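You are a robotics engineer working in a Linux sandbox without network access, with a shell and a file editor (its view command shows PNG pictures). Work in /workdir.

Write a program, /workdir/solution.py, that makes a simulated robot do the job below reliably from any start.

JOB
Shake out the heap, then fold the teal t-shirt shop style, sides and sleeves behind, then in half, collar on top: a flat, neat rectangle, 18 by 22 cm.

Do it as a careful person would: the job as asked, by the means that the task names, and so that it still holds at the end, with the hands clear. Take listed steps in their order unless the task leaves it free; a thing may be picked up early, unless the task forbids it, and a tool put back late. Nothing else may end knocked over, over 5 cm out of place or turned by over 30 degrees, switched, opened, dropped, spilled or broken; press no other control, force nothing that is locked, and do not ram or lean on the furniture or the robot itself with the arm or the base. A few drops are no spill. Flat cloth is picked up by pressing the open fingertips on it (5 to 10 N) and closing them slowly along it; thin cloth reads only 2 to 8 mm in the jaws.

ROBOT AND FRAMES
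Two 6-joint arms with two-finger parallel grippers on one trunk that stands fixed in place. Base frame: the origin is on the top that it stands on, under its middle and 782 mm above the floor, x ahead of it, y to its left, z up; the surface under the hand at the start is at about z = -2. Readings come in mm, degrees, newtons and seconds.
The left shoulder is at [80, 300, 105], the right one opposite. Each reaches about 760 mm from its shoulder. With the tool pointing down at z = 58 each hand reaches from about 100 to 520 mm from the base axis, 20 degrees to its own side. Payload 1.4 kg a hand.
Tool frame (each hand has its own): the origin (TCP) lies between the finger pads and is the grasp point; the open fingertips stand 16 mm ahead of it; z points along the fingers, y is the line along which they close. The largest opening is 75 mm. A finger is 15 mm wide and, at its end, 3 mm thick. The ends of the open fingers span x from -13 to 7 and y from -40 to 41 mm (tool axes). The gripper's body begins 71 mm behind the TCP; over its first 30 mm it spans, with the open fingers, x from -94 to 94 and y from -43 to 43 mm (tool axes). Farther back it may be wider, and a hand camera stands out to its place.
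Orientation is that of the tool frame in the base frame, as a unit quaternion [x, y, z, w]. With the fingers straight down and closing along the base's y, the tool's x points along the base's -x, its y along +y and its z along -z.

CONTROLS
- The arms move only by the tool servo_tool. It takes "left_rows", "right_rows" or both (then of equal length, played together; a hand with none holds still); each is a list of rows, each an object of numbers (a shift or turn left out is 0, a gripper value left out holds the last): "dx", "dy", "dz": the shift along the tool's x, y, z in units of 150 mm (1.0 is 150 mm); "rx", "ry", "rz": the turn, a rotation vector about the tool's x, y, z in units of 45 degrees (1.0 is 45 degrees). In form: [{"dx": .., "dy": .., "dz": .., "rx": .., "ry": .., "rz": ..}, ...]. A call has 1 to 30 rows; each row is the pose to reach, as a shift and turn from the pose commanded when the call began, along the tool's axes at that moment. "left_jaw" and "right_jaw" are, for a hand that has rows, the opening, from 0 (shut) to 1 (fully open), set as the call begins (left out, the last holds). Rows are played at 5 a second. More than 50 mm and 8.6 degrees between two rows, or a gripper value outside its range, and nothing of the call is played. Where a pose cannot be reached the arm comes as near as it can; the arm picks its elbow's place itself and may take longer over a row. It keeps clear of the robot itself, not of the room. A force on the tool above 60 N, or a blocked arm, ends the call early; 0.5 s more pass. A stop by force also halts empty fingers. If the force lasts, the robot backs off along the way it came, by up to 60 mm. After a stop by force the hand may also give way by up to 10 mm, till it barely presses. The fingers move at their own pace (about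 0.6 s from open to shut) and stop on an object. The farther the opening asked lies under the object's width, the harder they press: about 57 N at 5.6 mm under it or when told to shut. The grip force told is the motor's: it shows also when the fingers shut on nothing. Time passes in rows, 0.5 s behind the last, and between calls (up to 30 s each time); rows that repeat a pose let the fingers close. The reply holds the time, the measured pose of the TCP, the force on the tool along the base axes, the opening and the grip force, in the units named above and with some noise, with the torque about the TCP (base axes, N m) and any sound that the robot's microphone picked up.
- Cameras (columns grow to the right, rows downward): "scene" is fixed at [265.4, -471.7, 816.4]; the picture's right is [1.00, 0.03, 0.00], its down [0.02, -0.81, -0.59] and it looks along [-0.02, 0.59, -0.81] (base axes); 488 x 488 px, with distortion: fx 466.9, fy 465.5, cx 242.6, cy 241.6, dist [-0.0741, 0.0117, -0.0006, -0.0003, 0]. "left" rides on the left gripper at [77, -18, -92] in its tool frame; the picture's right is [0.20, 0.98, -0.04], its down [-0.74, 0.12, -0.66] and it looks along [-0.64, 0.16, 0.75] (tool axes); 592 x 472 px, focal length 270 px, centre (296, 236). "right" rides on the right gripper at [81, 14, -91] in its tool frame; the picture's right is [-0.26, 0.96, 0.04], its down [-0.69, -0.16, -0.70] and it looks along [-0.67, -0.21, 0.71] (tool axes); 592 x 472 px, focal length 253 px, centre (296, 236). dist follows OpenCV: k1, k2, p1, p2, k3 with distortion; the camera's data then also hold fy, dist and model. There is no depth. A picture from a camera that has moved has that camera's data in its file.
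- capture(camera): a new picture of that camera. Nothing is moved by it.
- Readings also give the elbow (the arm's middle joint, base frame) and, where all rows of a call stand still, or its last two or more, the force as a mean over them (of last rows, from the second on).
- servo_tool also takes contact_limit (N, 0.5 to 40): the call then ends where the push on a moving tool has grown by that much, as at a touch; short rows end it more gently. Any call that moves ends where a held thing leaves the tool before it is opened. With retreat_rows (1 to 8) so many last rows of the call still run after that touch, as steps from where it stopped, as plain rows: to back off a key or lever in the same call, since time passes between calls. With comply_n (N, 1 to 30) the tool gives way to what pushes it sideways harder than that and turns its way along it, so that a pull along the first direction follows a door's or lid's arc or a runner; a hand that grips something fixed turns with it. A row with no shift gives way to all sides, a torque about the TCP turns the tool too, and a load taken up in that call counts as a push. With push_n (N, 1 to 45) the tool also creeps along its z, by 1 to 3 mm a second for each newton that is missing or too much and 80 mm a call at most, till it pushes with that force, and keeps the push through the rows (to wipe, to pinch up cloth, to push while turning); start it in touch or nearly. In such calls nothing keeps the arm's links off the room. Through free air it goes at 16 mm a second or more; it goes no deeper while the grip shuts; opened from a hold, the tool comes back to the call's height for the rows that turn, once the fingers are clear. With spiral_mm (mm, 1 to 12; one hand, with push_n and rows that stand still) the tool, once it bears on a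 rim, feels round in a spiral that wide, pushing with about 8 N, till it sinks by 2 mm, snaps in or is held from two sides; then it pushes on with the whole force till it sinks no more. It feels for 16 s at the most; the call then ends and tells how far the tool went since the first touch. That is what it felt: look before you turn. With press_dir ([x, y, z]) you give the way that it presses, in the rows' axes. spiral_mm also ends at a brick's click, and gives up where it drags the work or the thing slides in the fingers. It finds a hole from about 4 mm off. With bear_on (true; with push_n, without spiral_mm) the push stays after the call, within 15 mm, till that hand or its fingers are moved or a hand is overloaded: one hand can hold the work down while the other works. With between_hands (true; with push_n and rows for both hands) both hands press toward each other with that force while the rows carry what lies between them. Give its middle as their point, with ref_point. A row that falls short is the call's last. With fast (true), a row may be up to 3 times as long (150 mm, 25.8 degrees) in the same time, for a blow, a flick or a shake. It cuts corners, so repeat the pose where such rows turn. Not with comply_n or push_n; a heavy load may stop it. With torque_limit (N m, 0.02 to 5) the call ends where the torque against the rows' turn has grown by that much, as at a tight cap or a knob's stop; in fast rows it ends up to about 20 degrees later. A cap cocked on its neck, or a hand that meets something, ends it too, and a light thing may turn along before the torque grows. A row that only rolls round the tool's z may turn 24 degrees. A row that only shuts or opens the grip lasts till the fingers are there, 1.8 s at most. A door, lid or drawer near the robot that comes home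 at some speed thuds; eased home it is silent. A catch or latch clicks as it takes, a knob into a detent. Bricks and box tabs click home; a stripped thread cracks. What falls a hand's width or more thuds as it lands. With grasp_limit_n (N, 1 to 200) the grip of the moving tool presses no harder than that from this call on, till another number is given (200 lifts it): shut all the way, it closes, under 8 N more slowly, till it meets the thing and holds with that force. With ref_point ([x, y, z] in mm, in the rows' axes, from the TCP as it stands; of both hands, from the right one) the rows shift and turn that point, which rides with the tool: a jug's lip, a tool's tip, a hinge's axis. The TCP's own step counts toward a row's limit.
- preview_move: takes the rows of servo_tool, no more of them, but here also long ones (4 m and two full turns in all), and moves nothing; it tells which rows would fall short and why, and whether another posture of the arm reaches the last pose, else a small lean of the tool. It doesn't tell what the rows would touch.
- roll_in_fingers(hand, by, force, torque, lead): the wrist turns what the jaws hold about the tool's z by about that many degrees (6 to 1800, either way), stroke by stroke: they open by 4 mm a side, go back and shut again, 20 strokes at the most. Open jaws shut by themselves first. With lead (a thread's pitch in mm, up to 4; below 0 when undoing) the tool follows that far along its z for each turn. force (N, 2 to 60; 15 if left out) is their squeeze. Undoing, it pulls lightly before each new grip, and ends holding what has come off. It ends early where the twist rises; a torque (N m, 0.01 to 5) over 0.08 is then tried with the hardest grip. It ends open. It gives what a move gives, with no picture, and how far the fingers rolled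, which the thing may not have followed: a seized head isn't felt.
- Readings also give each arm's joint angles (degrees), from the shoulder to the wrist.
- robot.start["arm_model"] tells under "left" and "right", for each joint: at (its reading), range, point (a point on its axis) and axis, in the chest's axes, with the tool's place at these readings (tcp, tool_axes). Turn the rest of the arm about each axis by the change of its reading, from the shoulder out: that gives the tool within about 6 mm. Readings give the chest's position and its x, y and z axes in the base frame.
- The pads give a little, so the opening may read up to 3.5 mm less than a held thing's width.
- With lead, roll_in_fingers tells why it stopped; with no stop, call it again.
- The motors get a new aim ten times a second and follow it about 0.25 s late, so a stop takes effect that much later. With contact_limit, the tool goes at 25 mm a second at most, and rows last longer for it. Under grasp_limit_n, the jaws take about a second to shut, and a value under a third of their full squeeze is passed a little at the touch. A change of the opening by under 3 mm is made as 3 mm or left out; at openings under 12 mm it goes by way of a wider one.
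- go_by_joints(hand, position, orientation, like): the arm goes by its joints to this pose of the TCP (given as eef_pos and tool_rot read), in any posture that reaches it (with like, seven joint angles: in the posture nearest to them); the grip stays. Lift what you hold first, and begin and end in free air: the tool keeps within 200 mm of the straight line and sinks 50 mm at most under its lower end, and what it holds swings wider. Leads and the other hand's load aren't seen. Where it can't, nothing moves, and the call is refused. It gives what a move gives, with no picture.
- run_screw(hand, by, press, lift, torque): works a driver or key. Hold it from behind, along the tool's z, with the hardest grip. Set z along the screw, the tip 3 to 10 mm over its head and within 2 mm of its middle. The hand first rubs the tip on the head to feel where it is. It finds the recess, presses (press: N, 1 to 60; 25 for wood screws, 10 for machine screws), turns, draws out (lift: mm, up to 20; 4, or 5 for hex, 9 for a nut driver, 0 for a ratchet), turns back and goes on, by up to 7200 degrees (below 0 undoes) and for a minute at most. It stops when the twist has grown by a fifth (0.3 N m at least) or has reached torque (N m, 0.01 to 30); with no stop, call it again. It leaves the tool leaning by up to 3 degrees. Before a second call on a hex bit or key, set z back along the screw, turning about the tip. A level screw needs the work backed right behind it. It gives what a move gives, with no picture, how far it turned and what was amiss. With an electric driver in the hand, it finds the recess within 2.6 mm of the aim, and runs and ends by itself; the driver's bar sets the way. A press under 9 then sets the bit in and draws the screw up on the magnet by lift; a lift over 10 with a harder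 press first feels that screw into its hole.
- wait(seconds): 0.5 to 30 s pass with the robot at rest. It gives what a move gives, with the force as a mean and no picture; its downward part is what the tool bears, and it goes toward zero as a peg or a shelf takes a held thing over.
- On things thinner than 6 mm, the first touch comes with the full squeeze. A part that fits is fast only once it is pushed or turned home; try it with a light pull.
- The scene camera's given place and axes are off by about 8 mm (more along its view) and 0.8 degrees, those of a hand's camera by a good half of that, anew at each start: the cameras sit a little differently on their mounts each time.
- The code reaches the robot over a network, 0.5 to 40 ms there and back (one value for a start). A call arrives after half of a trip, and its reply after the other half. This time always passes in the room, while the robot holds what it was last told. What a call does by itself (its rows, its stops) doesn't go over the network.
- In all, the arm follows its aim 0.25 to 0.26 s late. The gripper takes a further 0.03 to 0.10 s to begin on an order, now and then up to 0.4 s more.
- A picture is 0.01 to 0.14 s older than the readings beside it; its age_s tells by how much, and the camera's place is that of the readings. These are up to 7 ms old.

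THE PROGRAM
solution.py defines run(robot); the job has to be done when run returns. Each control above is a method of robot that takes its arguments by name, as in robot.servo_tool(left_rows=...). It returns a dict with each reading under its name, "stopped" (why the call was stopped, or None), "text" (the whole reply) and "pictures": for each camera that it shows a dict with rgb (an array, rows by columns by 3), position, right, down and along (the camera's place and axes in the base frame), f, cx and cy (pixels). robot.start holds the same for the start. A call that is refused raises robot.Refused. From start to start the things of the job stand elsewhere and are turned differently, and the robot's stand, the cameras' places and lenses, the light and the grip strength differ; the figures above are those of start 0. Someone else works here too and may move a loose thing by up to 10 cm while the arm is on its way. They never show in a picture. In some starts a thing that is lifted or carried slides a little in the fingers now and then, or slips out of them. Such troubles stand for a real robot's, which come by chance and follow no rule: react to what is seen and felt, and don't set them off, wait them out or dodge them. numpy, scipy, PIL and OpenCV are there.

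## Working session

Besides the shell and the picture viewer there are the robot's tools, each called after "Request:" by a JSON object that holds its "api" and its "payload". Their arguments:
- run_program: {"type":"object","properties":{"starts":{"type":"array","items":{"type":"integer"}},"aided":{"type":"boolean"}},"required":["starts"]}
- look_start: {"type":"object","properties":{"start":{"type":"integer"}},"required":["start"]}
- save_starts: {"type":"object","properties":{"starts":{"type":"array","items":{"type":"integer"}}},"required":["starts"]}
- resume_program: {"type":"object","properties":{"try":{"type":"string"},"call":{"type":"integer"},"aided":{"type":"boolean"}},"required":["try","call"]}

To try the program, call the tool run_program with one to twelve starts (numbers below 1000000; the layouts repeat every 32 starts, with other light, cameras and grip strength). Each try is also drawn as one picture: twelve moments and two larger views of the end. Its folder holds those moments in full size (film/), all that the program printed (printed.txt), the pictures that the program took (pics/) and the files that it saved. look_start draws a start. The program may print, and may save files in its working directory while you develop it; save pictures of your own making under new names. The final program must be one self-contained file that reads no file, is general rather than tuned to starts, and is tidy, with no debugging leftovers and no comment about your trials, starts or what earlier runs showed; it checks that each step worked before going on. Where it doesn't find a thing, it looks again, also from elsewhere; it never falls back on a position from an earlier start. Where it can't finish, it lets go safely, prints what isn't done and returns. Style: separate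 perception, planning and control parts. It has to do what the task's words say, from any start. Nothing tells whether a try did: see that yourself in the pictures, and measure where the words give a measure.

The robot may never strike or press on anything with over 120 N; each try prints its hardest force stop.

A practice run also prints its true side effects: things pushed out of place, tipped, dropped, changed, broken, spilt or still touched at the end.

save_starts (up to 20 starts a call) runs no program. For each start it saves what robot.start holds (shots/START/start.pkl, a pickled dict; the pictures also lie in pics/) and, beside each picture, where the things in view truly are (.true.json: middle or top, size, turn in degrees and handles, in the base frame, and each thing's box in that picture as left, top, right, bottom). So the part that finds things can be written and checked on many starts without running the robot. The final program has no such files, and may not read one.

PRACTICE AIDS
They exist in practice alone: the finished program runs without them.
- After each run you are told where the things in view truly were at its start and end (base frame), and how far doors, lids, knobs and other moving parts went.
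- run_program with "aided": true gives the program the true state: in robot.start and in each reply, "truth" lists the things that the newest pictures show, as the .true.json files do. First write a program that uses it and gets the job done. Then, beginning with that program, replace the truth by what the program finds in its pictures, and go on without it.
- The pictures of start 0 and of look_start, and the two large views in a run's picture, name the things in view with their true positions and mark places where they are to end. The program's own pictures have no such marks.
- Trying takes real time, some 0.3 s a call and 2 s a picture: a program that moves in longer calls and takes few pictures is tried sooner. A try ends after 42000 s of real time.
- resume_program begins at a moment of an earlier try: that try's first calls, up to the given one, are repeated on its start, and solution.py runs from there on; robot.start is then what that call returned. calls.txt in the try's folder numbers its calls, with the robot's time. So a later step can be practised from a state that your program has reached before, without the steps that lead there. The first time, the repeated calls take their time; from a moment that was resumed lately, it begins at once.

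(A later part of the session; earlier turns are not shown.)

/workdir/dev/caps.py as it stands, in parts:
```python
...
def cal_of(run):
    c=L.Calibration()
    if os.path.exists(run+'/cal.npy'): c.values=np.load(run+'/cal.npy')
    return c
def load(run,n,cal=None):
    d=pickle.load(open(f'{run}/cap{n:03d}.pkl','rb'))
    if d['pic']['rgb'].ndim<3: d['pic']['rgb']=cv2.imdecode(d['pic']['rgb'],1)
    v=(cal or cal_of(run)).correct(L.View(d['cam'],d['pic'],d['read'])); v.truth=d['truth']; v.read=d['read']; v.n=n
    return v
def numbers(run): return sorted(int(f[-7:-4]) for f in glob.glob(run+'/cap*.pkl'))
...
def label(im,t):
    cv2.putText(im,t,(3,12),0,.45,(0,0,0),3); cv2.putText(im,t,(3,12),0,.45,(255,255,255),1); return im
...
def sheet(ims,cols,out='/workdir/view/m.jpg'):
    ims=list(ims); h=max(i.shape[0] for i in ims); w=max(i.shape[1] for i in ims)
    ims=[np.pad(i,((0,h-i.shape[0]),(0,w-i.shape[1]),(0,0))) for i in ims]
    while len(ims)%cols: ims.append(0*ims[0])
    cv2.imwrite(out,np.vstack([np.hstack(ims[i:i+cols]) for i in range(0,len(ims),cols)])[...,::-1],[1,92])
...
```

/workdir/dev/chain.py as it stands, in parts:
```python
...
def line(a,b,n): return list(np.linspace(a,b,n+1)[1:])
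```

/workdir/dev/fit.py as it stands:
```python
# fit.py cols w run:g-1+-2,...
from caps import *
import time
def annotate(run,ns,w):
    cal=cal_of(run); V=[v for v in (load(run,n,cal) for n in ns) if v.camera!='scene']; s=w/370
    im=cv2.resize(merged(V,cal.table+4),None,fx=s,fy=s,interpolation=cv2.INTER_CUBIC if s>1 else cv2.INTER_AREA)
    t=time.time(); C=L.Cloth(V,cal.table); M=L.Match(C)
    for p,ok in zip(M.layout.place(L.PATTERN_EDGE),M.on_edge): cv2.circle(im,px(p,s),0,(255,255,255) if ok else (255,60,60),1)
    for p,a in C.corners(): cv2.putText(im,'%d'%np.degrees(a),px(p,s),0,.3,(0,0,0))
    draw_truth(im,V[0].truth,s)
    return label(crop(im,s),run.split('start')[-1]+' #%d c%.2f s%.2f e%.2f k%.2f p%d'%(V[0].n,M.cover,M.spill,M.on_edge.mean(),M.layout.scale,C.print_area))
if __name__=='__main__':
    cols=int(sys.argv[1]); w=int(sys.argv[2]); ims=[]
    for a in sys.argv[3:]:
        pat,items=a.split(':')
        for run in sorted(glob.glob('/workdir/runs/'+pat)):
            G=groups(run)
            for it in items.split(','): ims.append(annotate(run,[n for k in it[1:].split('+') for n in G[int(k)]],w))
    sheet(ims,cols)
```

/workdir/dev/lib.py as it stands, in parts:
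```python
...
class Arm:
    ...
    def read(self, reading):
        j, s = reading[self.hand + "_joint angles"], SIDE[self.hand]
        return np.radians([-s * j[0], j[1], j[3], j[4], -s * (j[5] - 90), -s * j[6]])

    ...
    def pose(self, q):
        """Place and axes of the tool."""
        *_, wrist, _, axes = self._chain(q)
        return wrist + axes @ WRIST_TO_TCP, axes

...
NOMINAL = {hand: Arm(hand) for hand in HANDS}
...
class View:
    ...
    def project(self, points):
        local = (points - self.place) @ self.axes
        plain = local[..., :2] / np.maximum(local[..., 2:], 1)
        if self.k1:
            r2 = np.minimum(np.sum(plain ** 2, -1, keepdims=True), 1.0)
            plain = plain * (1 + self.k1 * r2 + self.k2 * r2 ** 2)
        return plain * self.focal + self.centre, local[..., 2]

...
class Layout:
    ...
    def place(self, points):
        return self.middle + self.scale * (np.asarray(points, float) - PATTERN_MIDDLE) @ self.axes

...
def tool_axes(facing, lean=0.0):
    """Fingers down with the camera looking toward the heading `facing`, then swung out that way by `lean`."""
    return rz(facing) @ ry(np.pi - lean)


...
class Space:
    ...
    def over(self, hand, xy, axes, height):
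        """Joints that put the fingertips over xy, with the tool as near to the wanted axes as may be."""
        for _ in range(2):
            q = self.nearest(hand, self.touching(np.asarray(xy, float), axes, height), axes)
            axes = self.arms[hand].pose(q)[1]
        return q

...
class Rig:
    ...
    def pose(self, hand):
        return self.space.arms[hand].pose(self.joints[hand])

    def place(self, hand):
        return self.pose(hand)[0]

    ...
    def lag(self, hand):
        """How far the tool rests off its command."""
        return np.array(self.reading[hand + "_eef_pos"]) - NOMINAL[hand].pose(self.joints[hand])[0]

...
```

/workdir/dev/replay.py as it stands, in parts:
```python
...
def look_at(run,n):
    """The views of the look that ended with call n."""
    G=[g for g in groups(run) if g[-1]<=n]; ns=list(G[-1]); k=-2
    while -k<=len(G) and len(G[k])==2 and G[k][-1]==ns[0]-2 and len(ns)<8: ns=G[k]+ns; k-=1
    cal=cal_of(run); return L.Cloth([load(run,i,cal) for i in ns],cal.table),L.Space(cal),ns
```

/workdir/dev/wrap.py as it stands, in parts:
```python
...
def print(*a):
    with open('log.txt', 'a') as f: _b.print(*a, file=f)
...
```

View /workdir/view/m.jpg

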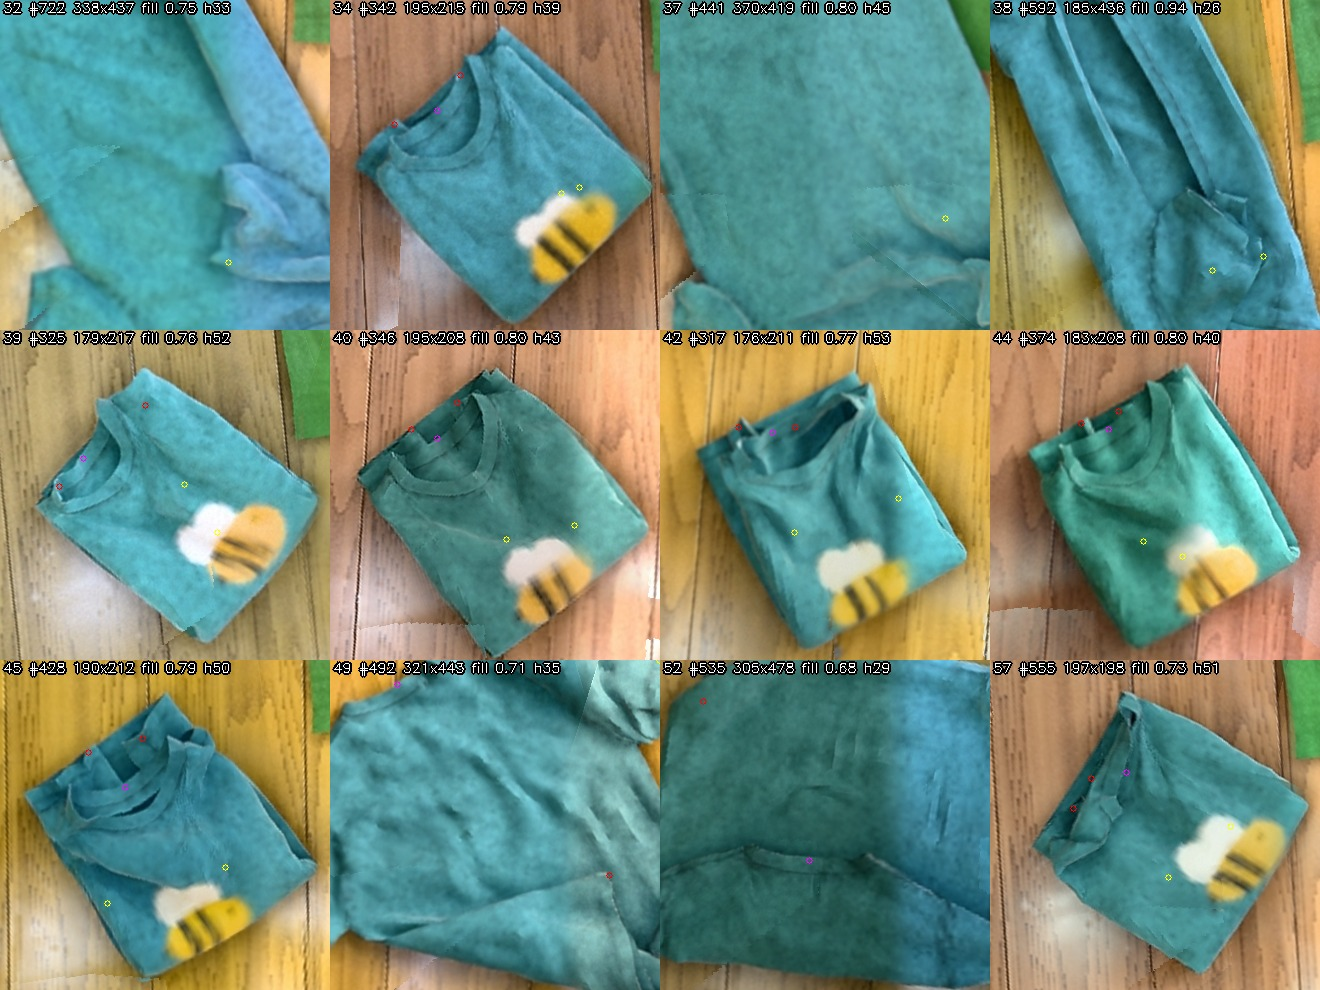

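```bash
cd /workdir; cat dev/zoom.py dev/looks.py dev/replay.py dev/sc.py; ls runs/030_start34 | head -80; ls runs/030_start34/film
```

```text
# zoom.py cols w run:n,n|all|-2+ : close merged views, centred on the cloth
from replay import *
cols=int(sys.argv[1]); w=int(sys.argv[2]); ims=[]; half=int(os.environ.get('H',260))
for a in sys.argv[3:]:
    pat,items=a.split(':')
    for run in sorted(glob.glob('/workdir/runs/'+pat),key=lambda r:(r.split('start')[0],int(r.split('start')[1]))):
        N=[int(l.split()[1]) for l in open(run+'/log.txt') if l.startswith('LOOK')]
        for n in (N if items=='all' else N[int(items[:-1]):] if items.endswith('+') else [int(i) if int(i)>0 else N[int(i)] for i in items.split(',')]):
            C,S,ns=look_at(run,n); g=np.linspace(half,-half,w); X,Y=np.meshgrid(C.middle[0]+g,C.middle[1]+g,indexing='ij'); acc=0; W=0
            for v in C.views:
                p,d=v.project(np.dstack([X,Y,0*X+S.table+8])); p[d<1]=-9
                f=cv2.remap(np.dstack([v.rgb,v.free]),p.astype(np.float32),None,cv2.INTER_CUBIC)
                k=(f[...,3]>250)*(1e-6 if v.camera=='scene' else 1)*(300/(200+np.hypot(X-v.place[0],Y-v.place[1])))**30; acc=acc+f[...,:3]*k[...,None]; W=W+k
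            im=(acc/np.maximum(W,1e-40)[...,None]).astype(np.uint8); t=C.views[0].truth
            P=lambda p:tuple(int((half-(p[i]-C.middle[i]))*w/2/half) for i in (1,0))
            if t:
                for p,c in zip(t['own_corners']+[t['neck']],[(255,0,0),(255,0,0),(255,255,0),(255,255,0),(255,0,255)]): cv2.circle(im,P(p),3,c,1)
            (_,wh,_)=cv2.minAreaRect(C.outline.astype(np.float32))
            ims.append(label(im,run.split('start')[-1]+' #%d %dx%d fill %.2f'%(n,min(wh),max(wh),C.area/wh[0]/wh[1])+(' h%d'%(t['top_z']-S.table) if t else '')))
sheet(ims,cols)
# looks.py cols w runglob:n,n | runglob:all | runglob:-1   (n = call number of a LOOK line, or index when negative)
from replay import *
from fit import annotate
cols=int(sys.argv[1]); w=int(sys.argv[2]); ims=[]
for a in sys.argv[3:]:
    pat,items=a.split(':')
    for run in sorted(glob.glob('/workdir/runs/'+pat),key=lambda r:(r.split('start')[0],int(r.split('start')[1]))):
        N=[int(l.split()[1]) for l in open(run+'/log.txt') if l.startswith('LOOK')]
        for n in (N if items=='all' else N[int(items[:-1]):] if items.endswith('+') else [int(i) if int(i)>0 else N[int(i)] for i in items.split(',')]):
            ims.append(annotate(run,look_at(run,n)[2],w))
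sheet(ims,cols)
from caps import *
def look_at(run,n):
    """The views of the look that ended with call n."""
    G=[g for g in groups(run) if g[-1]<=n]; ns=list(G[-1]); k=-2
    while -k<=len(G) and len(G[k])==2 and G[k][-1]==ns[0]-2 and len(ns)<8: ns=G[k]+ns; k-=1
    cal=cal_of(run); return L.Cloth([load(run,i,cal) for i in ns],cal.table),L.Space(cal),ns
# sc.py cols w run [x0 y0 x1 y1]: all scene captures, cropped
from caps import *
cols,w=int(sys.argv[1]),int(sys.argv[2]); run='/workdir/runs/'+sys.argv[3]; b=list(map(int,sys.argv[4:8])) or [130,60,460,400]; ims=[]
for n in numbers(run):
    d=pickle.load(open(f'{run}/cap{n:03d}.pkl','rb'))
    if d['cam']=='scene':
        im=cv2.imdecode(d['pic']['rgb'],1)[b[1]:b[3],b[0]:b[2]]; s=w/im.shape[1]; ims.append(label(cv2.resize(im,None,fx=s,fy=s,interpolation=cv2.INTER_CUBIC),'#%d'%n))
sheet(ims,cols)
cal.npy
calls.txt
cap004.pkl
cap005.pkl
cap007.pkl
cap008.pkl
cap010.pkl
cap011.pkl
cap013.pkl
cap014.pkl
cap015.pkl
cap017.pkl
cap018.pkl
cap020.pkl
cap021.pkl
cap023.pkl
cap024.pkl
cap026.pkl
cap027.pkl
cap029.pkl
cap041.pkl
cap042.pkl
cap044.pkl
cap045.pkl
cap047.pkl
cap048.pkl
cap050.pkl
cap051.pkl
cap053.pkl
cap065.pkl
cap066.pkl
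cap068.pkl
cap069.pkl
cap071.pkl
cap072.pkl
cap074.pkl
cap075.pkl
cap077.pkl
cap078.pkl
cap098.pkl
cap099.pkl
cap101.pkl
cap102.pkl
cap104.pkl
cap105.pkl
cap107.pkl
cap108.pkl
cap110.pkl
cap111.pkl
cap127.pkl
cap128.pkl
cap130.pkl
cap131.pkl
cap133.pkl
cap134.pkl
cap136.pkl
cap137.pkl
cap139.pkl
cap140.pkl
cap155.pkl
cap156.pkl
cap158.pkl
cap159.pkl
cap161.pkl
cap162.pkl
cap164.pkl
cap165.pkl
cap167.pkl
cap168.pkl
cap186.pkl
cap187.pkl
cap189.pkl
cap190.pkl
cap192.pkl
cap193.pkl
cap195.pkl
cap196.pkl
cap198.pkl
cap199.pkl
cap214.pkl
00_0s.png
01_18s.png
02_41s.png
03_69s.png
04_92s.png
05_119s.png
06_146s.png
07_187s.png
08_221s.png
09_276s.png
10_327s.png
11_390s.png
```

```bash
cd /workdir; cat dev/caps.py; for r in 34 38 39 40 42 44 45 52; do echo == $r; grep -A9 "PLAN HALVE" runs/030_start$r/log.txt | grep -E "PLAN|  #" | cut -c1-110 | awk '/PLAN/{print; k=0; next} {k++; if ($0 ~ /w[0-9]\.[0-9] r/ && !d) {print prev; print; d=1} prev=$0; if(k==1) d=0}' | head -12; done
```

```text
import sys,pickle,glob,os,re; sys.path.insert(0,'/workdir/dev')
import numpy as np, cv2
import lib as L
np.set_printoptions(precision=1,suppress=True,linewidth=200)
def cal_of(run):
    c=L.Calibration()
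    if os.path.exists(run+'/cal.npy'): c.values=np.load(run+'/cal.npy')
    return c
def load(run,n,cal=None):
    d=pickle.load(open(f'{run}/cap{n:03d}.pkl','rb'))
    if d['pic']['rgb'].ndim<3: d['pic']['rgb']=cv2.imdecode(d['pic']['rgb'],1)
    v=(cal or cal_of(run)).correct(L.View(d['cam'],d['pic'],d['read'])); v.truth=d['truth']; v.read=d['read']; v.n=n
    return v
def numbers(run): return sorted(int(f[-7:-4]) for f in glob.glob(run+'/cap*.pkl'))
def groups(run):
    g=[]
    for n in numbers(run):
        if g and g[-1][-1]==n-1: g[-1].append(n)
        else: g.append([n])
    return g
def merged(views,z):
    acc=0;w=0
    for v in views:
        rgb,seen=v.on_plane(z)
        d=np.hypot(L.MAP_X-v.place[0],L.MAP_Y-v.place[1])
        k=seen*(1e-3 if v.camera=='scene' else 1)/(100+d)**4*1e9
        acc=acc+rgb*k[...,None]; w=w+k
    return (acc/np.maximum(w,1e-12)[...,None]).astype(np.uint8)
def px(xy,s=1): return tuple(int(round(a)) for a in (L.xy_to_cell(xy)+.5)*s-.5)
def draw_truth(im,t,s=1):
    if not t: return
    for p,c in zip(t['own_corners']+[t['neck']],[(255,0,0),(255,0,0),(255,255,0),(255,255,0),(255,0,255)]): cv2.circle(im,px(p,s),3,c,1)
def label(im,t):
    cv2.putText(im,t,(3,12),0,.45,(0,0,0),3); cv2.putText(im,t,(3,12),0,.45,(255,255,255),1); return im
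def crop(im,s=1,x=(660,60),y=(400,-340)):
    a=px([x[0],y[0]],s); b=px([x[1],y[1]],s); return np.ascontiguousarray(im[a[1]:b[1],a[0]:b[0]])
def sheet(ims,cols,out='/workdir/view/m.jpg'):
    ims=list(ims); h=max(i.shape[0] for i in ims); w=max(i.shape[1] for i in ims)
    ims=[np.pad(i,((0,h-i.shape[0]),(0,w-i.shape[1]),(0,0))) for i in ims]
    while len(ims)%cols: ims.append(0*ims[0])
    cv2.imwrite(out,np.vstack([np.hstack(ims[i:i+cols]) for i in range(0,len(ims),cols)])[...,::-1],[1,92])
if __name__=='__main__':
    # caps.py cols scale run:groupindex[,groupindex] ...
    cols=int(sys.argv[1]); s=float(sys.argv[2]); ims=[]
    for a in sys.argv[3:]:
        pat,gs=a.split(':')
        for run in sorted(glob.glob('/workdir/runs/'+pat)):
            G=groups(run); cal=cal_of(run)
            for g in (range(4,len(G)) if gs=='all' else map(int,gs.split(','))):
                if g>=len(G): continue
                V=[load(run,n,cal) for n in G[g]]
                im=cv2.resize(merged(V,cal.table+4),None,fx=s,fy=s,interpolation=cv2.INTER_CUBIC if s>1 else cv2.INTER_AREA)
                draw_truth(im,V[0].truth,s); ims.append(label(crop(im,s),run.split('start')[-1]+' #%d'%G[g][0]))
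    sheet(ims,cols)
== 34
PLAN HALVE l(138,-50 f-75 l38) r(234,-144 f90 l38) [395.6 215.4  20.    0. ] [496.3 115.2  20.    0. ]
  #325 t374.2 w3860 l[142 -44 7] F[-1 2 10] w25.9 r[226 -153 20] F[-1 -6 14] w26.2 | [446 231 15][495 169 23][
  #326 t375.3 w3876 l[145 -44 8] F[-0 1 8] w1.3 r[225 -153 20] F[-3 -6 16] w1.6 | [445 226 14][490 168 23][272
== 38
PLAN HALVE l(151,89 f-49 l20) r(218,-29 f101 l38) [484.5 254.8  20.    0. ] [539.3 122.   20.    0. ]
  #470 t576.7 w5653 l[153 106 12] F[-4 2 23] w25.9 r[215 -43 14] F[-0 -3 11] w25.9 | [544 232 0][548 180 4][27
  #471 t577.6 w5663 l[159 110 13] F[0 4 22] w0.0 r[216 -42 14] F[1 -2 5] w2.2 | [544 232 0][548 180 4][272 66 
PLAN HALVE l(150,87 f-49 l20) r(217,-30 f101 l38) [487.4 256.2  20.    0. ] [541.6 124.   20.    0. ]
  #490 t592.8 w5711 l[151 105 12] F[-4 3 25] w25.9 r[214 -43 14] F[-1 -7 15] w25.8 | [544 232 0][548 180 4][27
  #491 t593.7 w5720 l[157 110 11] F[-2 6 27] w0.0 r[215 -43 14] F[-1 -8 15] w2.4 | [544 231 0][548 180 4][272 
PLAN HALVE l(151,91 f-49 l20) r(213,-30 f101 l38) [484.9 256.6  20.    0. ] [544.4 125.1  20.    0. ]
  #510 t608.0 w5771 l[151 109 11] F[-3 2 22] w25.9 r[210 -44 14] F[-2 -6 16] w25.8 | [544 231 0][548 180 4][27
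  #511 t609.1 w5782 l[157 111 11] F[-1 4 22] w0.0 r[211 -42 14] F[-1 -7 16] w2.1 | [544 230 -1][548 178 4][271
PLAN HALVE l(150,91 f-50 l20) r(212,-30 f100 l38) [484.8 255.   20.    0. ] [542.5 123.5  20.    0. ]
  #530 t623.7 w5833 l[151 109 12] F[-4 2 23] w25.9 r[209 -42 14] F[-1 -4 12] w25.8 | [544 230 -1][548 178 4][2
  #531 t624.7 w5844 l[158 112 12] F[-1 4 23] w0.0 r[210 -41 14] F[0 -3 11] w2.2 | [544 229 -1][547 178 4][270 
== 39
PLAN HALVE l(141,-70 f-73 l30) r(242,-157 f107 l30) [397.1 214.1  20.    0. ] [497.9 114.5  20.    0. ]
  #258 t346.2 w3913 l[144 -73 22] F[-2 5 19] w25.9 r[248 -165 13] F[2 -4 17] w25.9 | [431 232 27][496 136 13][
  #259 t351.7 w3989 l[148 -75 22] F[0 4 15] w0.0 r[247 -165 13] F[1 -4 19] w2.9 | [429 225 27][492 137 13][251
PLAN HALVE l(141,-78 f-72 l30) r(241,-163 f93 l38) [392.  210.9  20.    0. ] [494.1 116.5  20.    0. ]
  #273 t365.8 w4078 l[143 -81 22] F[-2 4 18] w25.9 r[243 -172 12] F[0 -5 17] w25.9 | [429 225 27][492 137 13][
  #274 t366.7 w4094 l[148 -83 22] F[-0 4 16] w0.0 r[242 -172 12] F[0 -5 15] w1.9 | [425 224 27][489 136 13][25
PLAN HALVE l(143,-80 f-71 l30) r(244,-168 f94 l30) [385.6 205.9  20.    0. ] [492.7 113.5  20.    0. ]
  #291 t387.7 w4161 l[272 124 356] F[-1 0 -2] w45.1 r[274 -124 356] F[-2 0 -2] w45.1 | [425 224 27][489 136 13
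  #294 t388.8 w4162 l[427 211 324] F[-2 -0 -3] w0.0 r[432 -216 332] F[-2 1 -2] w0.0 | [425 224 27][489 136 13]
PLAN HALVE l(145,-78 f-71 l38) r(242,-167 f94 l20) [383.5 204.9  20.    0. ] [491.6 116.1  20.    0. ]
  #300 t394.1 w4181 l[147 -81 22] F[-0 4 12] w25.9 r[246 -172 14] F[0 -1 15] w25.9 | [423 224 27][488 137 13][
  #301 t399.6 w4269 l[151 -82 22] F[-0 2 10] w0.0 r[246 -172 14] F[-2 -1 15] w2.6 | [417 223 27][483 137 13][2
== 40
PLAN HALVE l(120,-60 f-78 l20) r(195,-178 f117 l38) [460.5 120.3  20.    0. ] [517.3 -15.5  20.    0. ]
  #287 t384.4 w3941 l[107 -54 23] F[-2 1 13] w25.9 r[197 -184 19] F[0 -2 11] w25.9 | [519 87 25][529 42 35][29
  #288 t385.4 w3956 l[112 -55 23] F[1 2 13] w0.0 r[201 -180 20] F[1 0 8] w1.9 | [516 87 25][525 43 34][293 -96
PLAN HALVE l(117,-63 f-77 l20) r(189,-178 f118 l38) [457.  119.7  20.    0. ] [513.7 -13.   20.    0. ]
  #303 t400.4 w4046 l[103 -55 23] F[-1 1 13] w25.9 r[192 -183 20] F[-0 -2 12] w25.9 | [516 86 25][523 46 33][2
  #304 t401.3 w4060 l[108 -58 23] F[-0 2 11] w0.0 r[196 -180 20] F[2 -1 10] w1.9 | [507 86 24][515 46 32][286 
PLAN HALVE l(170,-99 f-63 l30) r(268,-194 f87 l30) [448.9 158.9  20.    0. ] [539.1  46.2  20.    0. ]
  #335 t434.0 w4281 l[158 -98 24] F[-2 4 13] w25.9 r[266 -202 20] F[-2 -3 16] w25.9 | [513 145 25][531 108 32]
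  #336 t434.9 w4295 l[162 -100 24] F[-0 4 11] w2.2 r[264 -202 20] F[-2 -2 13] w1.7 | [502 145 24][521 110 32][
== 42
PLAN HALVE l(144,-11 f-63 l38) r(235,-115 f87 l10) [474.3 164.6  20.    0. ] [510.4  23.5  20.    0. ]
  #245 t320.8 w3073 l[161 2 9] F[-1 2 11] w26.0 r[232 -117 19] F[1 -0 14] w26.1 | [526 173 24][530 99 22][249 
  #246 t322.1 w3091 l[164 2 9] F[-0 0 9] w0.0 r[229 -118 19] F[-1 1 14] w1.8 | [528 162 28][527 95 22][243 9 1
PLAN HALVE l(140,-15 f-62 l30) r(213,-127 f118 l30) [470.3 162.8  20.    0. ] [524.9  31.4  20.    0. ]
  #259 t336.9 w3168 l[155 3 12] F[-2 4 15] w26.0 r[216 -137 16] F[1 -2 13] w26.0 | [528 162 28][527 95 22][243
  #260 t342.4 w3253 l[158 2 12] F[1 1 11] w1.4 r[215 -137 16] F[-0 -5 13] w3.7 | [529 153 31][525 95 22][239 5
PLAN HALVE l(141,-17 f-62 l20) r(210,-129 f118 l38) [465.7 161.6  20.    0. ] [524.2  33.9  20.    0. ]
  #276 t357.2 w3320 l[151 8 14] F[-2 3 20] w25.9 r[213 -135 15] F[-1 -3 14] w25.9 | [528 154 31][525 95 22][23
  #277 t358.1 w3336 l[157 10 14] F[-0 2 19] w1.4 r[216 -133 15] F[1 -0 9] w2.8 | [528 153 31][525 95 22][237 5
PLAN HALVE l(136,-23 f-61 l30) r(211,-133 f119 l30) [465.8 162.1  20.    0. ] [522.2  32.7  20.    0. ]
  #291 t373.9 w3450 l[150 -2 11] F[-2 2 12] w26.0 r[214 -142 16] F[0 -2 12] w26.0 | [525 153 31][522 95 22][23
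  #292 t374.8 w3464 l[153 -5 11] F[0 0 8] w0.0 r[214 -142 16] F[2 -2 13] w2.6 | [523 152 30][521 94 22][235 1 
== 44
PLAN HALVE l(132,-49 f-77 l20) r(188,-171 f118 l38) [452.2 127.9  20.    0. ] [526.4   6.3  20.    0. ]
  #283 t388.4 w3878 l[114 -62 25] F[-2 1 18] w25.8 r[190 -178 17] F[1 -1 13] w25.8 | [517 103 19][524 72 19][2
  #284 t389.4 w3895 l[119 -63 26] F[0 4 14] w0.0 r[195 -175 18] F[2 -1 11] w0.0 | [516 104 19][524 72 20][219 
PLAN HALVE l(131,-48 f-77 l30) r(186,-170 f118 l38) [452.4 123.8  20.    0. ] [524.6   1.8  20.    0. ]
  #299 t404.2 w3970 l[114 -63 29] F[-1 3 12] w26.0 r[187 -177 17] F[0 -2 14] w25.8 | [516 104 20][524 72 20][2
  #300 t405.2 w3985 l[117 -64 30] F[0 2 10] w0.0 r[191 -174 18] F[2 -2 10] w0.0 | [511 104 20][519 71 20][216 
PLAN HALVE l(131,-52 f-77 l30) r(187,-174 f103 l38) [445.5 120.8  20.    0. ] [519.9   0.3  20.    0. ]
  #314 t419.2 w4077 l[115 -68 29] F[-1 3 13] w26.0 r[184 -186 14] F[2 -7 20] w26.0 | [511 104 20][519 71 20][2
  #315 t420.1 w4091 l[119 -70 29] F[0 5 11] w0.0 r[184 -185 14] F[0 -6 19] w0.0 | [505 104 19][514 72 20][213 
PLAN HALVE l(128,-56 f-76 l30) r(184,-177 f104 l38) [436.7 119.9  20.    0. ] [513.7   1.5  20.    0. ]
  #331 t435.3 w4167 l[112 -72 29] F[-0 4 14] w26.0 r[182 -188 14] F[2 -6 18] w26.0 | [505 104 19][514 72 20][2
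  #332 t436.3 w4181 l[114 -74 29] F[-0 3 9] w1.7 r[182 -188 14] F[1 -6 15] w0.0 | [497 103 18][505 73 19][209 
== 45
PLAN HALVE l(165,-40 f-56 l30) r(246,-148 f94 l30) [473.1 175.   20.    0. ] [548.7  53.3  20.    0. ]
  #401 t577.7 w5666 l[160 -43 16] F[-3 3 16] w25.8 r[243 -154 13] F[-2 -4 16] w25.8 | [537 148 -2][548 94 16][
  #402 t578.8 w5683 l[163 -43 16] F[-0 4 15] w2.3 r[248 -151 14] F[1 -1 9] w0.0 | [531 149 -2][543 96 16][269 
PLAN HALVE l(167,-43 f-55 l30) r(254,-149 f95 l30) [461.8 172.2  20.    0. ] [538.5  49.6  20.    0. ]
  #417 t593.4 w5747 l[160 -44 16] F[-3 3 16] w25.8 r[248 -155 14] F[-2 -3 15] w25.8 | [531 149 -2][543 96 16][
  #418 t594.8 w5763 l[164 -44 16] F[-0 3 16] w2.7 r[255 -151 14] F[1 -0 9] w1.9 | [531 149 -2][543 96 16][268 
== 52
PLAN HALVE l(185,-47 f-56 l30) r(273,-149 f94 l30) [389.4 195.4  20.    0. ] [509.1 117.6  20.    0. ]
  #339 t475.6 w4775 l[184 -32 14] F[-1 1 12] w25.8 r[272 -158 17] F[-4 -6 18] w25.8 | [478 195 11][497 157 12]
  #340 t476.9 w4786 l[183 -32 13] F[-1 3 10] w0.0 r[272 -158 17] F[-2 -3 16] w0.0 | [478 196 11][497 157 12][2
PLAN HALVE l(188,-47 f-55 l38) r(278,-147 f5 l20) [384.7 190.4  20.    0. ] [503.8 111.8  20.    0. ]
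  #356 t491.5 w4833 l[180 -25 11] F[-4 9 21] w25.8 r[269 -144 20] F[-4 -1 19] w25.8 | [478 196 11][497 157 12]
  #357 t492.4 w4842 l[181 -27 11] F[-4 7 16] w0.0 r[271 -138 20] F[-2 -1 13] w2.0 | [475 197 10][496 159 12][2
PLAN HALVE l(187,-62 f-54 l38) r(285,-153 f6 l20) [388.7 195.3  20.    0. ] [504.6 113.8  20.    0. ]
  #372 t505.4 w4900 l[188 -52 11] F[-1 2 11] w25.8 r[276 -149 20] F[-3 -2 17] w25.8 | [473 198 10][495 160 12]
  #373 t506.5 w4912 l[191 -52 11] F[0 3 8] w0.0 r[278 -144 20] F[-3 1 13] w2.0 | [463 200 10][487 164 12][267 
PLAN HALVE l(193,-67 f-51 l38) r(296,-155 f9 l20) [374.8 185.4  20.    0. ] [495.2 107.5  20.    0. ]
  #389 t521.0 w4993 l[194 -56 11] F[-2 2 11] w25.8 r[288 -153 20] F[-2 -3 18] w25.8 | [459 201 10][485 165 12]
  #390 t521.9 w5002 l[194 -56 10] F[-1 3 9] w0.0 r[291 -147 19] F[-2 -1 16] w2.4 | [459 201 10][485 165 12][26
```

```bash
cd /workdir; cat start0/pics/000_scene.true.json 2>/dev/null || ls start0/pics shots | head; python3 - <<'E'
import pickle
d=pickle.load(open('/workdir/runs/030_start34/cap342.pkl','rb')); print(d['truth'])
E
```

```text
shots:
0
1
10
11
12
13
14
15
16
{'name': 'teal t-shirt', 'centre': [393.0, 114.0, 10.0], 'corners': [[265.0, 122.0, 6.0], [382.0, -9.0, 12.0], [534.0, 131.0, 7.0], [409.0, 265.0, 2.0]], 'top_z': 37.0, 'own_corners': [[446.0, 229.0, 15.0], [490.0, 169.0, 19.0], [388.0, 61.0, 3.0], [383.0, 77.0, 5.0]], 'lies_open': 0.27, 'neck': [458.0, 190.0, 12.0]}
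```

```bash
cd /workdir/dev; cat > grips.py <<'E'
# grips.py cols w NAME run[:k,k] ...: for each PLAN NAME: look view and hover view around each grip, with the finger ends as pressed
from replay import *
cols=int(sys.argv[1]); w=int(sys.argv[2]); name=sys.argv[3]; ims=[]; half=int(os.environ.get('H',60)); RAW=os.environ.get('RAW')
def ortho(views,c,z):
    g=np.linspace(half,-half,w); X,Y=np.meshgrid(c[0]+g,c[1]+g,indexing='ij'); acc=0; W=0
    for v in views:
        p,d=v.project(np.dstack([X,Y,0*X+z])); p[d<1]=-9
        f=cv2.remap(np.dstack([v.rgb,v.free]),p.astype(np.float32),None,cv2.INTER_CUBIC)
        k=((f[...,3]>250)|(len(views)==1))*(300/(200+np.hypot(X-v.place[0],Y-v.place[1])))**30; acc=acc+f[...,:3]*k[...,None]; W=W+k
    return (acc/np.maximum(W,1e-40)[...,None]).astype(np.uint8)
for a in sys.argv[4:]:
    run,_,ks=a.partition(':'); run='/workdir/runs/'+run; lines=open(run+'/log.txt').read().split('\n'); cal=cal_of(run); k=-1
    for i,l in enumerate(lines):
        if l.startswith('LOOK'): n=int(l.split()[1])
        if not l.startswith('PLAN '+name): continue
        k+=1
        if ks and str(k) not in ks.split(','): continue
        C,S,ns=look_at(run,n); caps=[m for m in numbers(run) if m>n][:2]
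        G=re.findall(r' ([lr])\((-?\d+),(-?\d+) f(-?\d+) l(-?\d+)\)',l)
        rows=[m for m in lines[i+1:i+12] if m.startswith('  #')]
        shut=next((j for j,m in enumerate(rows) if j and all(float(re.search(h+r'\[[^w]*w([\d.]+)',m).group(1))<15 for h,*_ in G)),None)
        for (h,x,y,f,ln),m in zip(G,caps):
            c=np.array([float(x),float(y)]); R=L.tool_axes(np.radians(float(f)),np.radians(float(ln))); v=load(run,m,cal); hand=v.camera
            wd=re.search(h+r'\[[^w]*w([\d.]+)',rows[shut]).group(1) if shut else '?'
            q=S.over(hand,c,R,-4); eef=np.array(re.search(h+r'\[([^\]]*)\]',rows[shut-1]).group(1).split(),float); lag=eef-L.NOMINAL[hand].pose(q)[0]
            P=lambda p:tuple(int((half-(p[j]-c[j]))*w/2/half) for j in (1,0))
            for V,t in ((C.views,'%s #%d %s w%s'%(run.split('start')[-1],n,h,wd)),([v],'lag %s'%lag.round().astype(int))):
                im=ortho(V,c,S.table+4)
                for p in C.outline: cv2.circle(im,P(p),1,(255,255,255),-1)
                for s in (1,-1):
                    for off,col in ((0,(255,255,0)),(lag[:2],(255,0,0))): cv2.line(im,*[P(c+off+s*13*R[:2,1]+e*10*R[:2,0]) for e in (1,-1)],col,2)
                ims.append(label(im,t))
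sheet(ims,cols)
E
python3 grips.py 8 170 HALVE 030_start34 030_start38:0 030_start39:0,4 030_start40:0,2 030_start42:0,4 030_start44:0,5 030_start45 030_start49:0 030_start52:0
```

```text
(no output)
```

View /workdir/view/m.jpg

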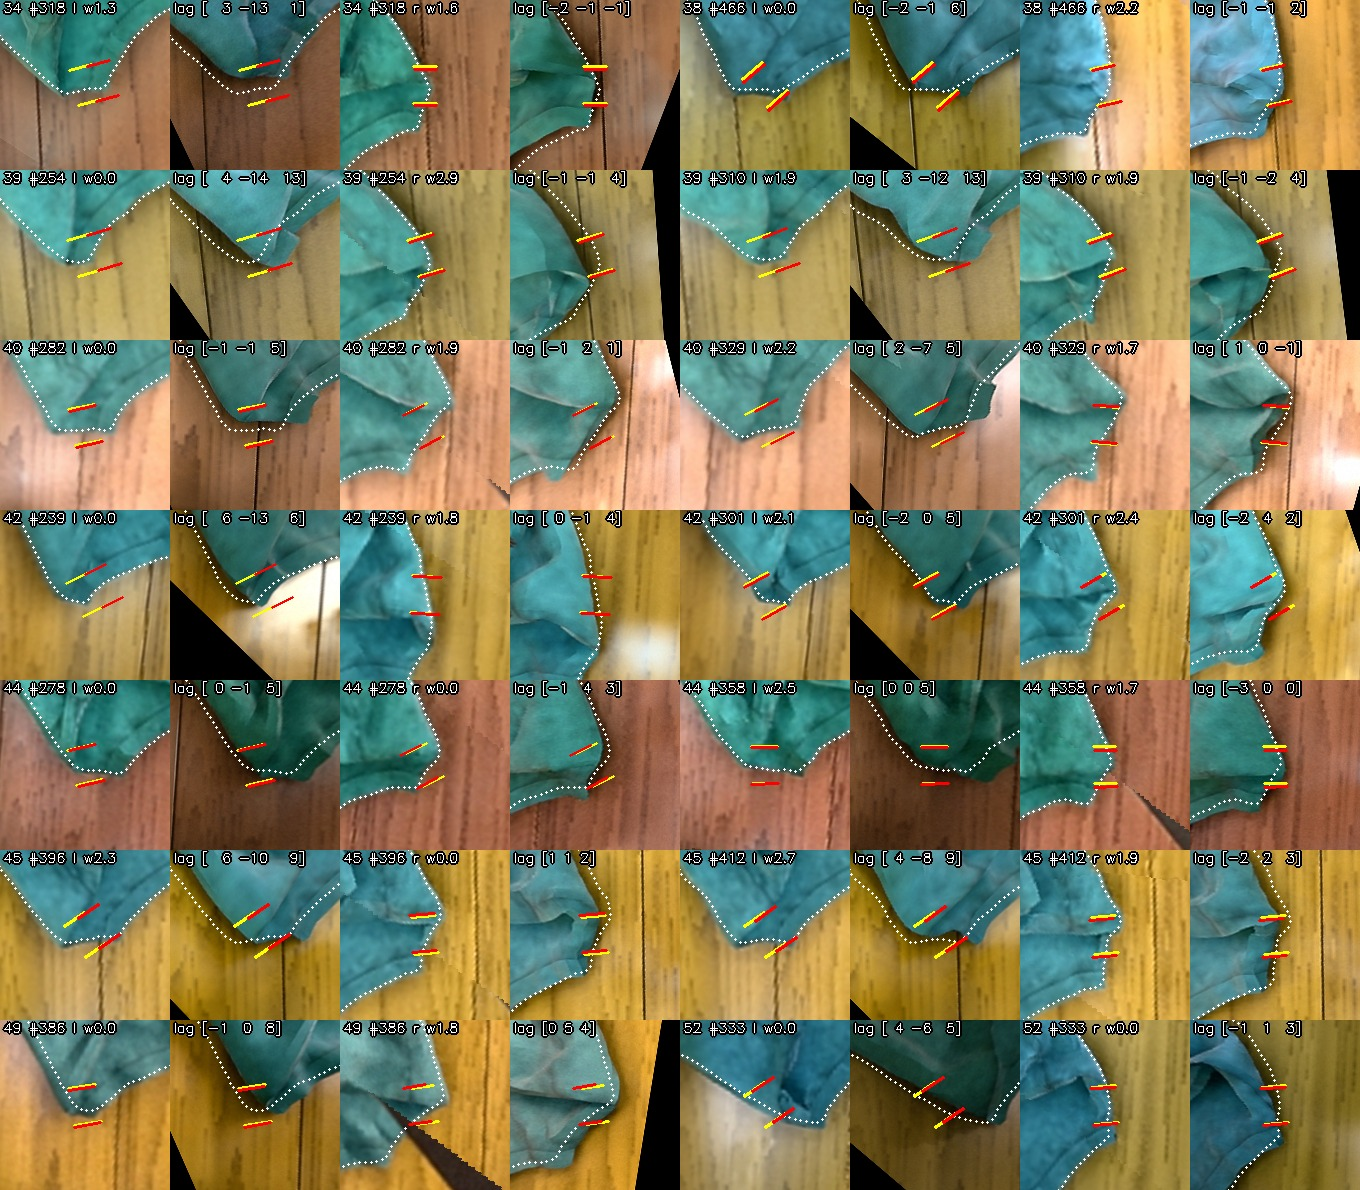

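```bash
cd /workdir; grep -A4 "PLAN FOLD+" runs/030_start32/log.txt | cut -c1-330 | sed -n '1,12p;67,72p'; grep -A9 "PLAN FOLD+" runs/030_start42/log.txt | cut -c1-330 | head -12; grep -h "PLAN F" runs/030*/log.txt | cut -c1-70 | sort -u | awk '{print $2,$3,$4,$5,$6,$7,$8}' | column -c 200; grep -h "would meet" runs/*/log.txt | grep -v 'row [0-9]* (row [0-9]*: the arm would meet the robot.s body; short by [0-9.]* mm an' | head
```

```text
PLAN FOLD+ l(424,238 f114 l-10) r(121,205 f99 l38) [458.4 161.1  10.    0. ] [229.7 -26.7  14.    0. ]
  #221 t281.3 w2850 l[424 237 85] F[-0 -1 1] w26.0 r[119 204 92] F[0 -1 1] w26.0 | [443 250 2][502 89 25][199 -85 13][114 191 11][115 -55 -1] 0.72 35
  #224 t282.1 w2852 l[424 238 51] F[-1 -1 2] w26.0 r[117 204 71] F[-0 0 1] w26.0 | [443 250 2][502 89 25][199 -85 13][114 191 11][115 -55 -1] 0.72 35
     ! right hand out of reach, approached as far as the arm can: row 1 (row 1: the arm would meet the robot's body; short by 14.0 mm and 0.0 degrees)
Setback: a move ended early
--
PLAN FOLD+ l(421,237 f99 l-10) r(122,204 f99 l38) [455.5 159.8  10.    0. ] [228.9 -26.8  14.    0. ]
  #236 t294.4 w2864 l[421 234 87] F[-0 -1 0] w26.0 r[120 203 90] F[0 2 1] w26.0 | [443 250 2][502 89 25][199 -85 13][114 191 11][115 -55 -1] 0.72 35
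  #239 t295.3 w2866 l[422 234 54] F[-0 -0 1] w26.0 r[118 202 69] F[0 2 0] w26.0 | [443 250 2][502 89 25][199 -85 13][114 191 11][115 -55 -1] 0.72 35
     ! right hand out of reach, approached as far as the arm can: row 1 (row 1: the arm would meet the robot's body; short by 14.0 mm and 0.0 degrees)
Setback: a move ended early
--
PLAN FOLD+ l(417,248 f29 l10) r(110,178 f89 l38) [463.7 165.8  10.    0. ] [246.4 -42.5  14.    0. ]
  #537 t664.4 w5543 l[410 248 84] F[-1 0 0] w26.0 r[105 173 92] F[-1 -2 1] w26.0 | [431 251 26][504 98 14][208 2 11][100 168 10][133 -76 -1] 0.75 32
  #540 t666.0 w5556 l[410 247 14] F[1 0 12] w26.0 r[104 178 29] F[0 -2 4] w26.0 | [432 245 13][504 98 14][208 2 11][100 173 -2][133 -76 -1] 0.75 32
     ! right hand out of reach, approached as far as the arm can: row 5 (row 5: the arm would meet the robot's body; short by 8.0 mm and 0.0 degrees)
Setback: a move ended early
--
PLAN FOLD+ l(443,229 f111 l-20) r(138,213 f81 l38) [470.1 159.2  10.    0. ] [240.2 -30.6  14.    0. ]
  #189 t254.2 w2610 l[442 230 85] F[0 -1 2] w26.0 r[130 207 93] F[-0 0 0] w26.0 | [470 243 2][498 76 22][209 11 14][127 207 8][119 -47 1] 0.74 37
  #192 t255.9 w2622 l[443 229 11] F[-3 -1 2] w26.0 r[130 215 28] F[0 -1 6] w26.0 | [469 245 1][498 76 22][209 12 14][127 215 0][119 -45 1] 0.74 37
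  #193 t256.6 w2631 l[444 226 10] F[-3 1 6] w26.0 r[130 215 28] F[-1 -2 6] w26.0 | [471 242 1][498 76 22][209 12 14][127 215 0][119 -45 1] 0.74 37
  #194 t257.4 w2639 l[445 225 10] F[-2 1 8] w26.0 r[130 215 28] F[-0 -1 6] w26.0 | [472 240 1][498 76 22][209 12 14][127 215 0][119 -45 1] 0.74 37
  #195 t258.1 w2648 l[446 223 9] F[-1 2 10] w26.0 r[130 215 28] F[-0 -1 7] w26.0 | [473 238 1][498 76 22][209 12 14][127 215 0][119 -45 1] 0.74 37
     ! right hand out of reach, approached as far as the arm can: row 1 (row 1: the arm would meet the robot's body; short by 3.0 mm and 0.0 degrees)
Setback: a move ended early
SETBACK a move ended early stroke/pinch/press/move/follow/play
  #196 t259.0 w2658 l[450 223 9] F[0 1 10] w44.9 r[129 216 28] F[-1 -1 5] w44.9 | [471 236 0][498 76 22][209 12 14][136 218 5][118 -44 1] 0.73 37
--
PLAN FOLD+ l(467,240 f41 l0) r(159,198 f86 l38) [501.6 167.9  10.    0. ] [284.2 -38.6  14.    0. ]
right hand out of reach, approached as far as the arm can: row 12 (row 12: the arm would meet the other arm; short by 4.0 mm and 1.0 degrees)
     ! right hand out of reach, approached as far as the arm can: row 21 (row 21: the arm would meet the other arm; short by 3.0 mm and 9.0 degrees)bash: column: command not found
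```

```bash
cd /workdir/dev; python3 zoom.py 5 270 030_start34:224,271,295,318,342 030_start37:266,284,301,319,335 030_start49:329,347,368,386,418 030_start39:180,217,236,254,325
```

```text
(no output)
```

View /workdir/view/m.jpg

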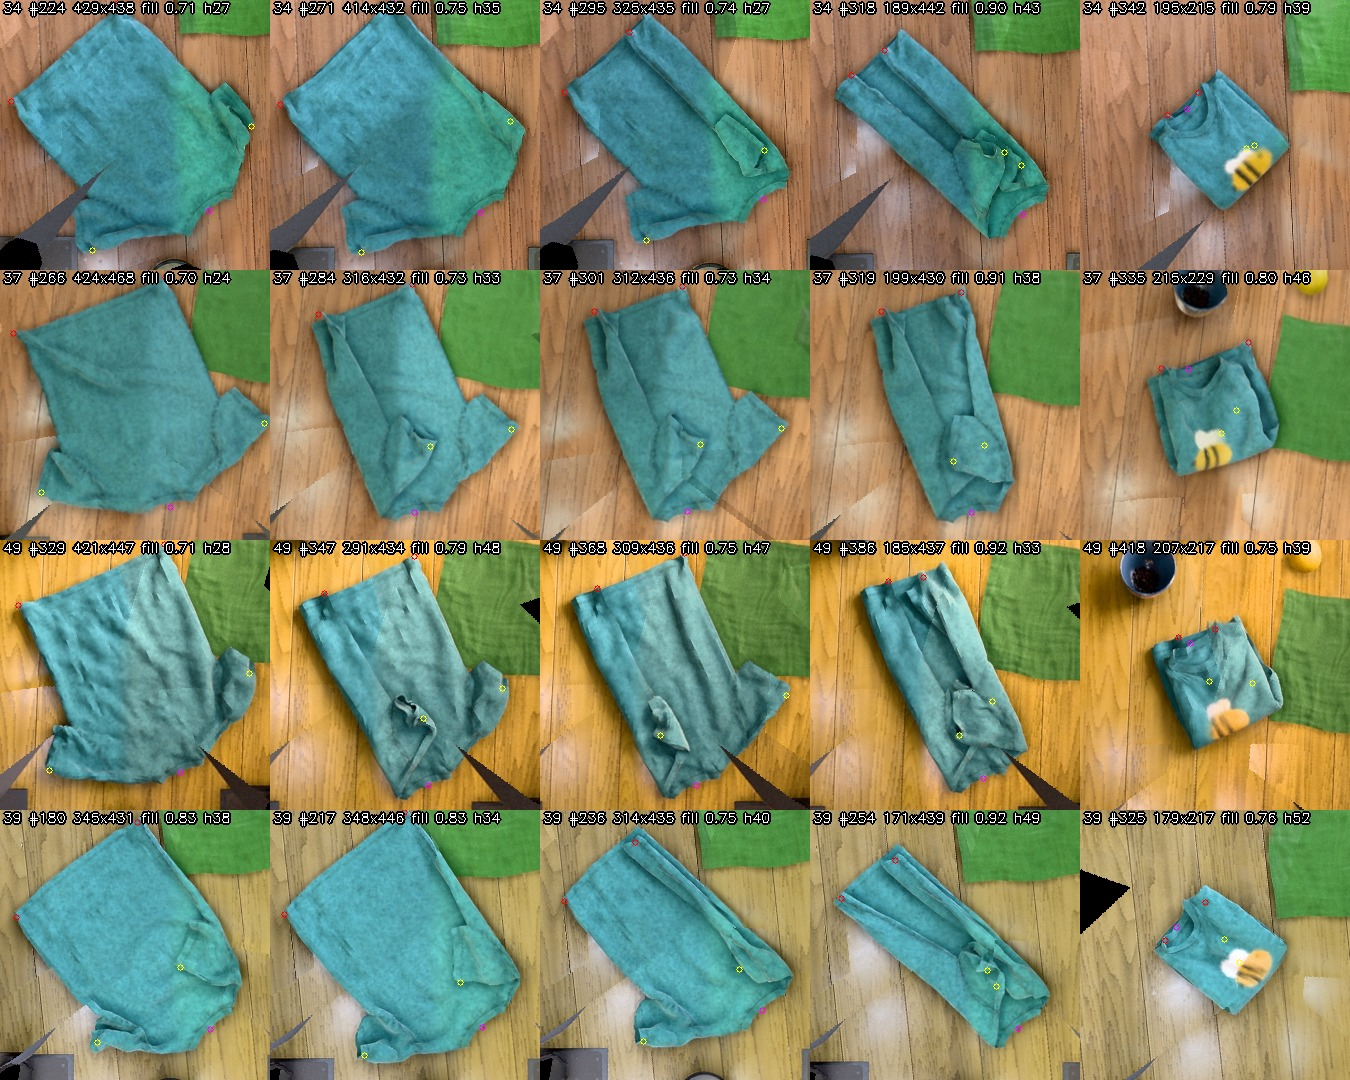

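```bash
cd /workdir/dev; python3 zoom.py 5 270 030_start40:174,246,264,282,329 030_start42:153,170,188,239,301 030_start44:174,207,260,278,358 030_start45:294,326,378,396,412 030_start57:130,166,214,229,242
```

```text
(no output)
```

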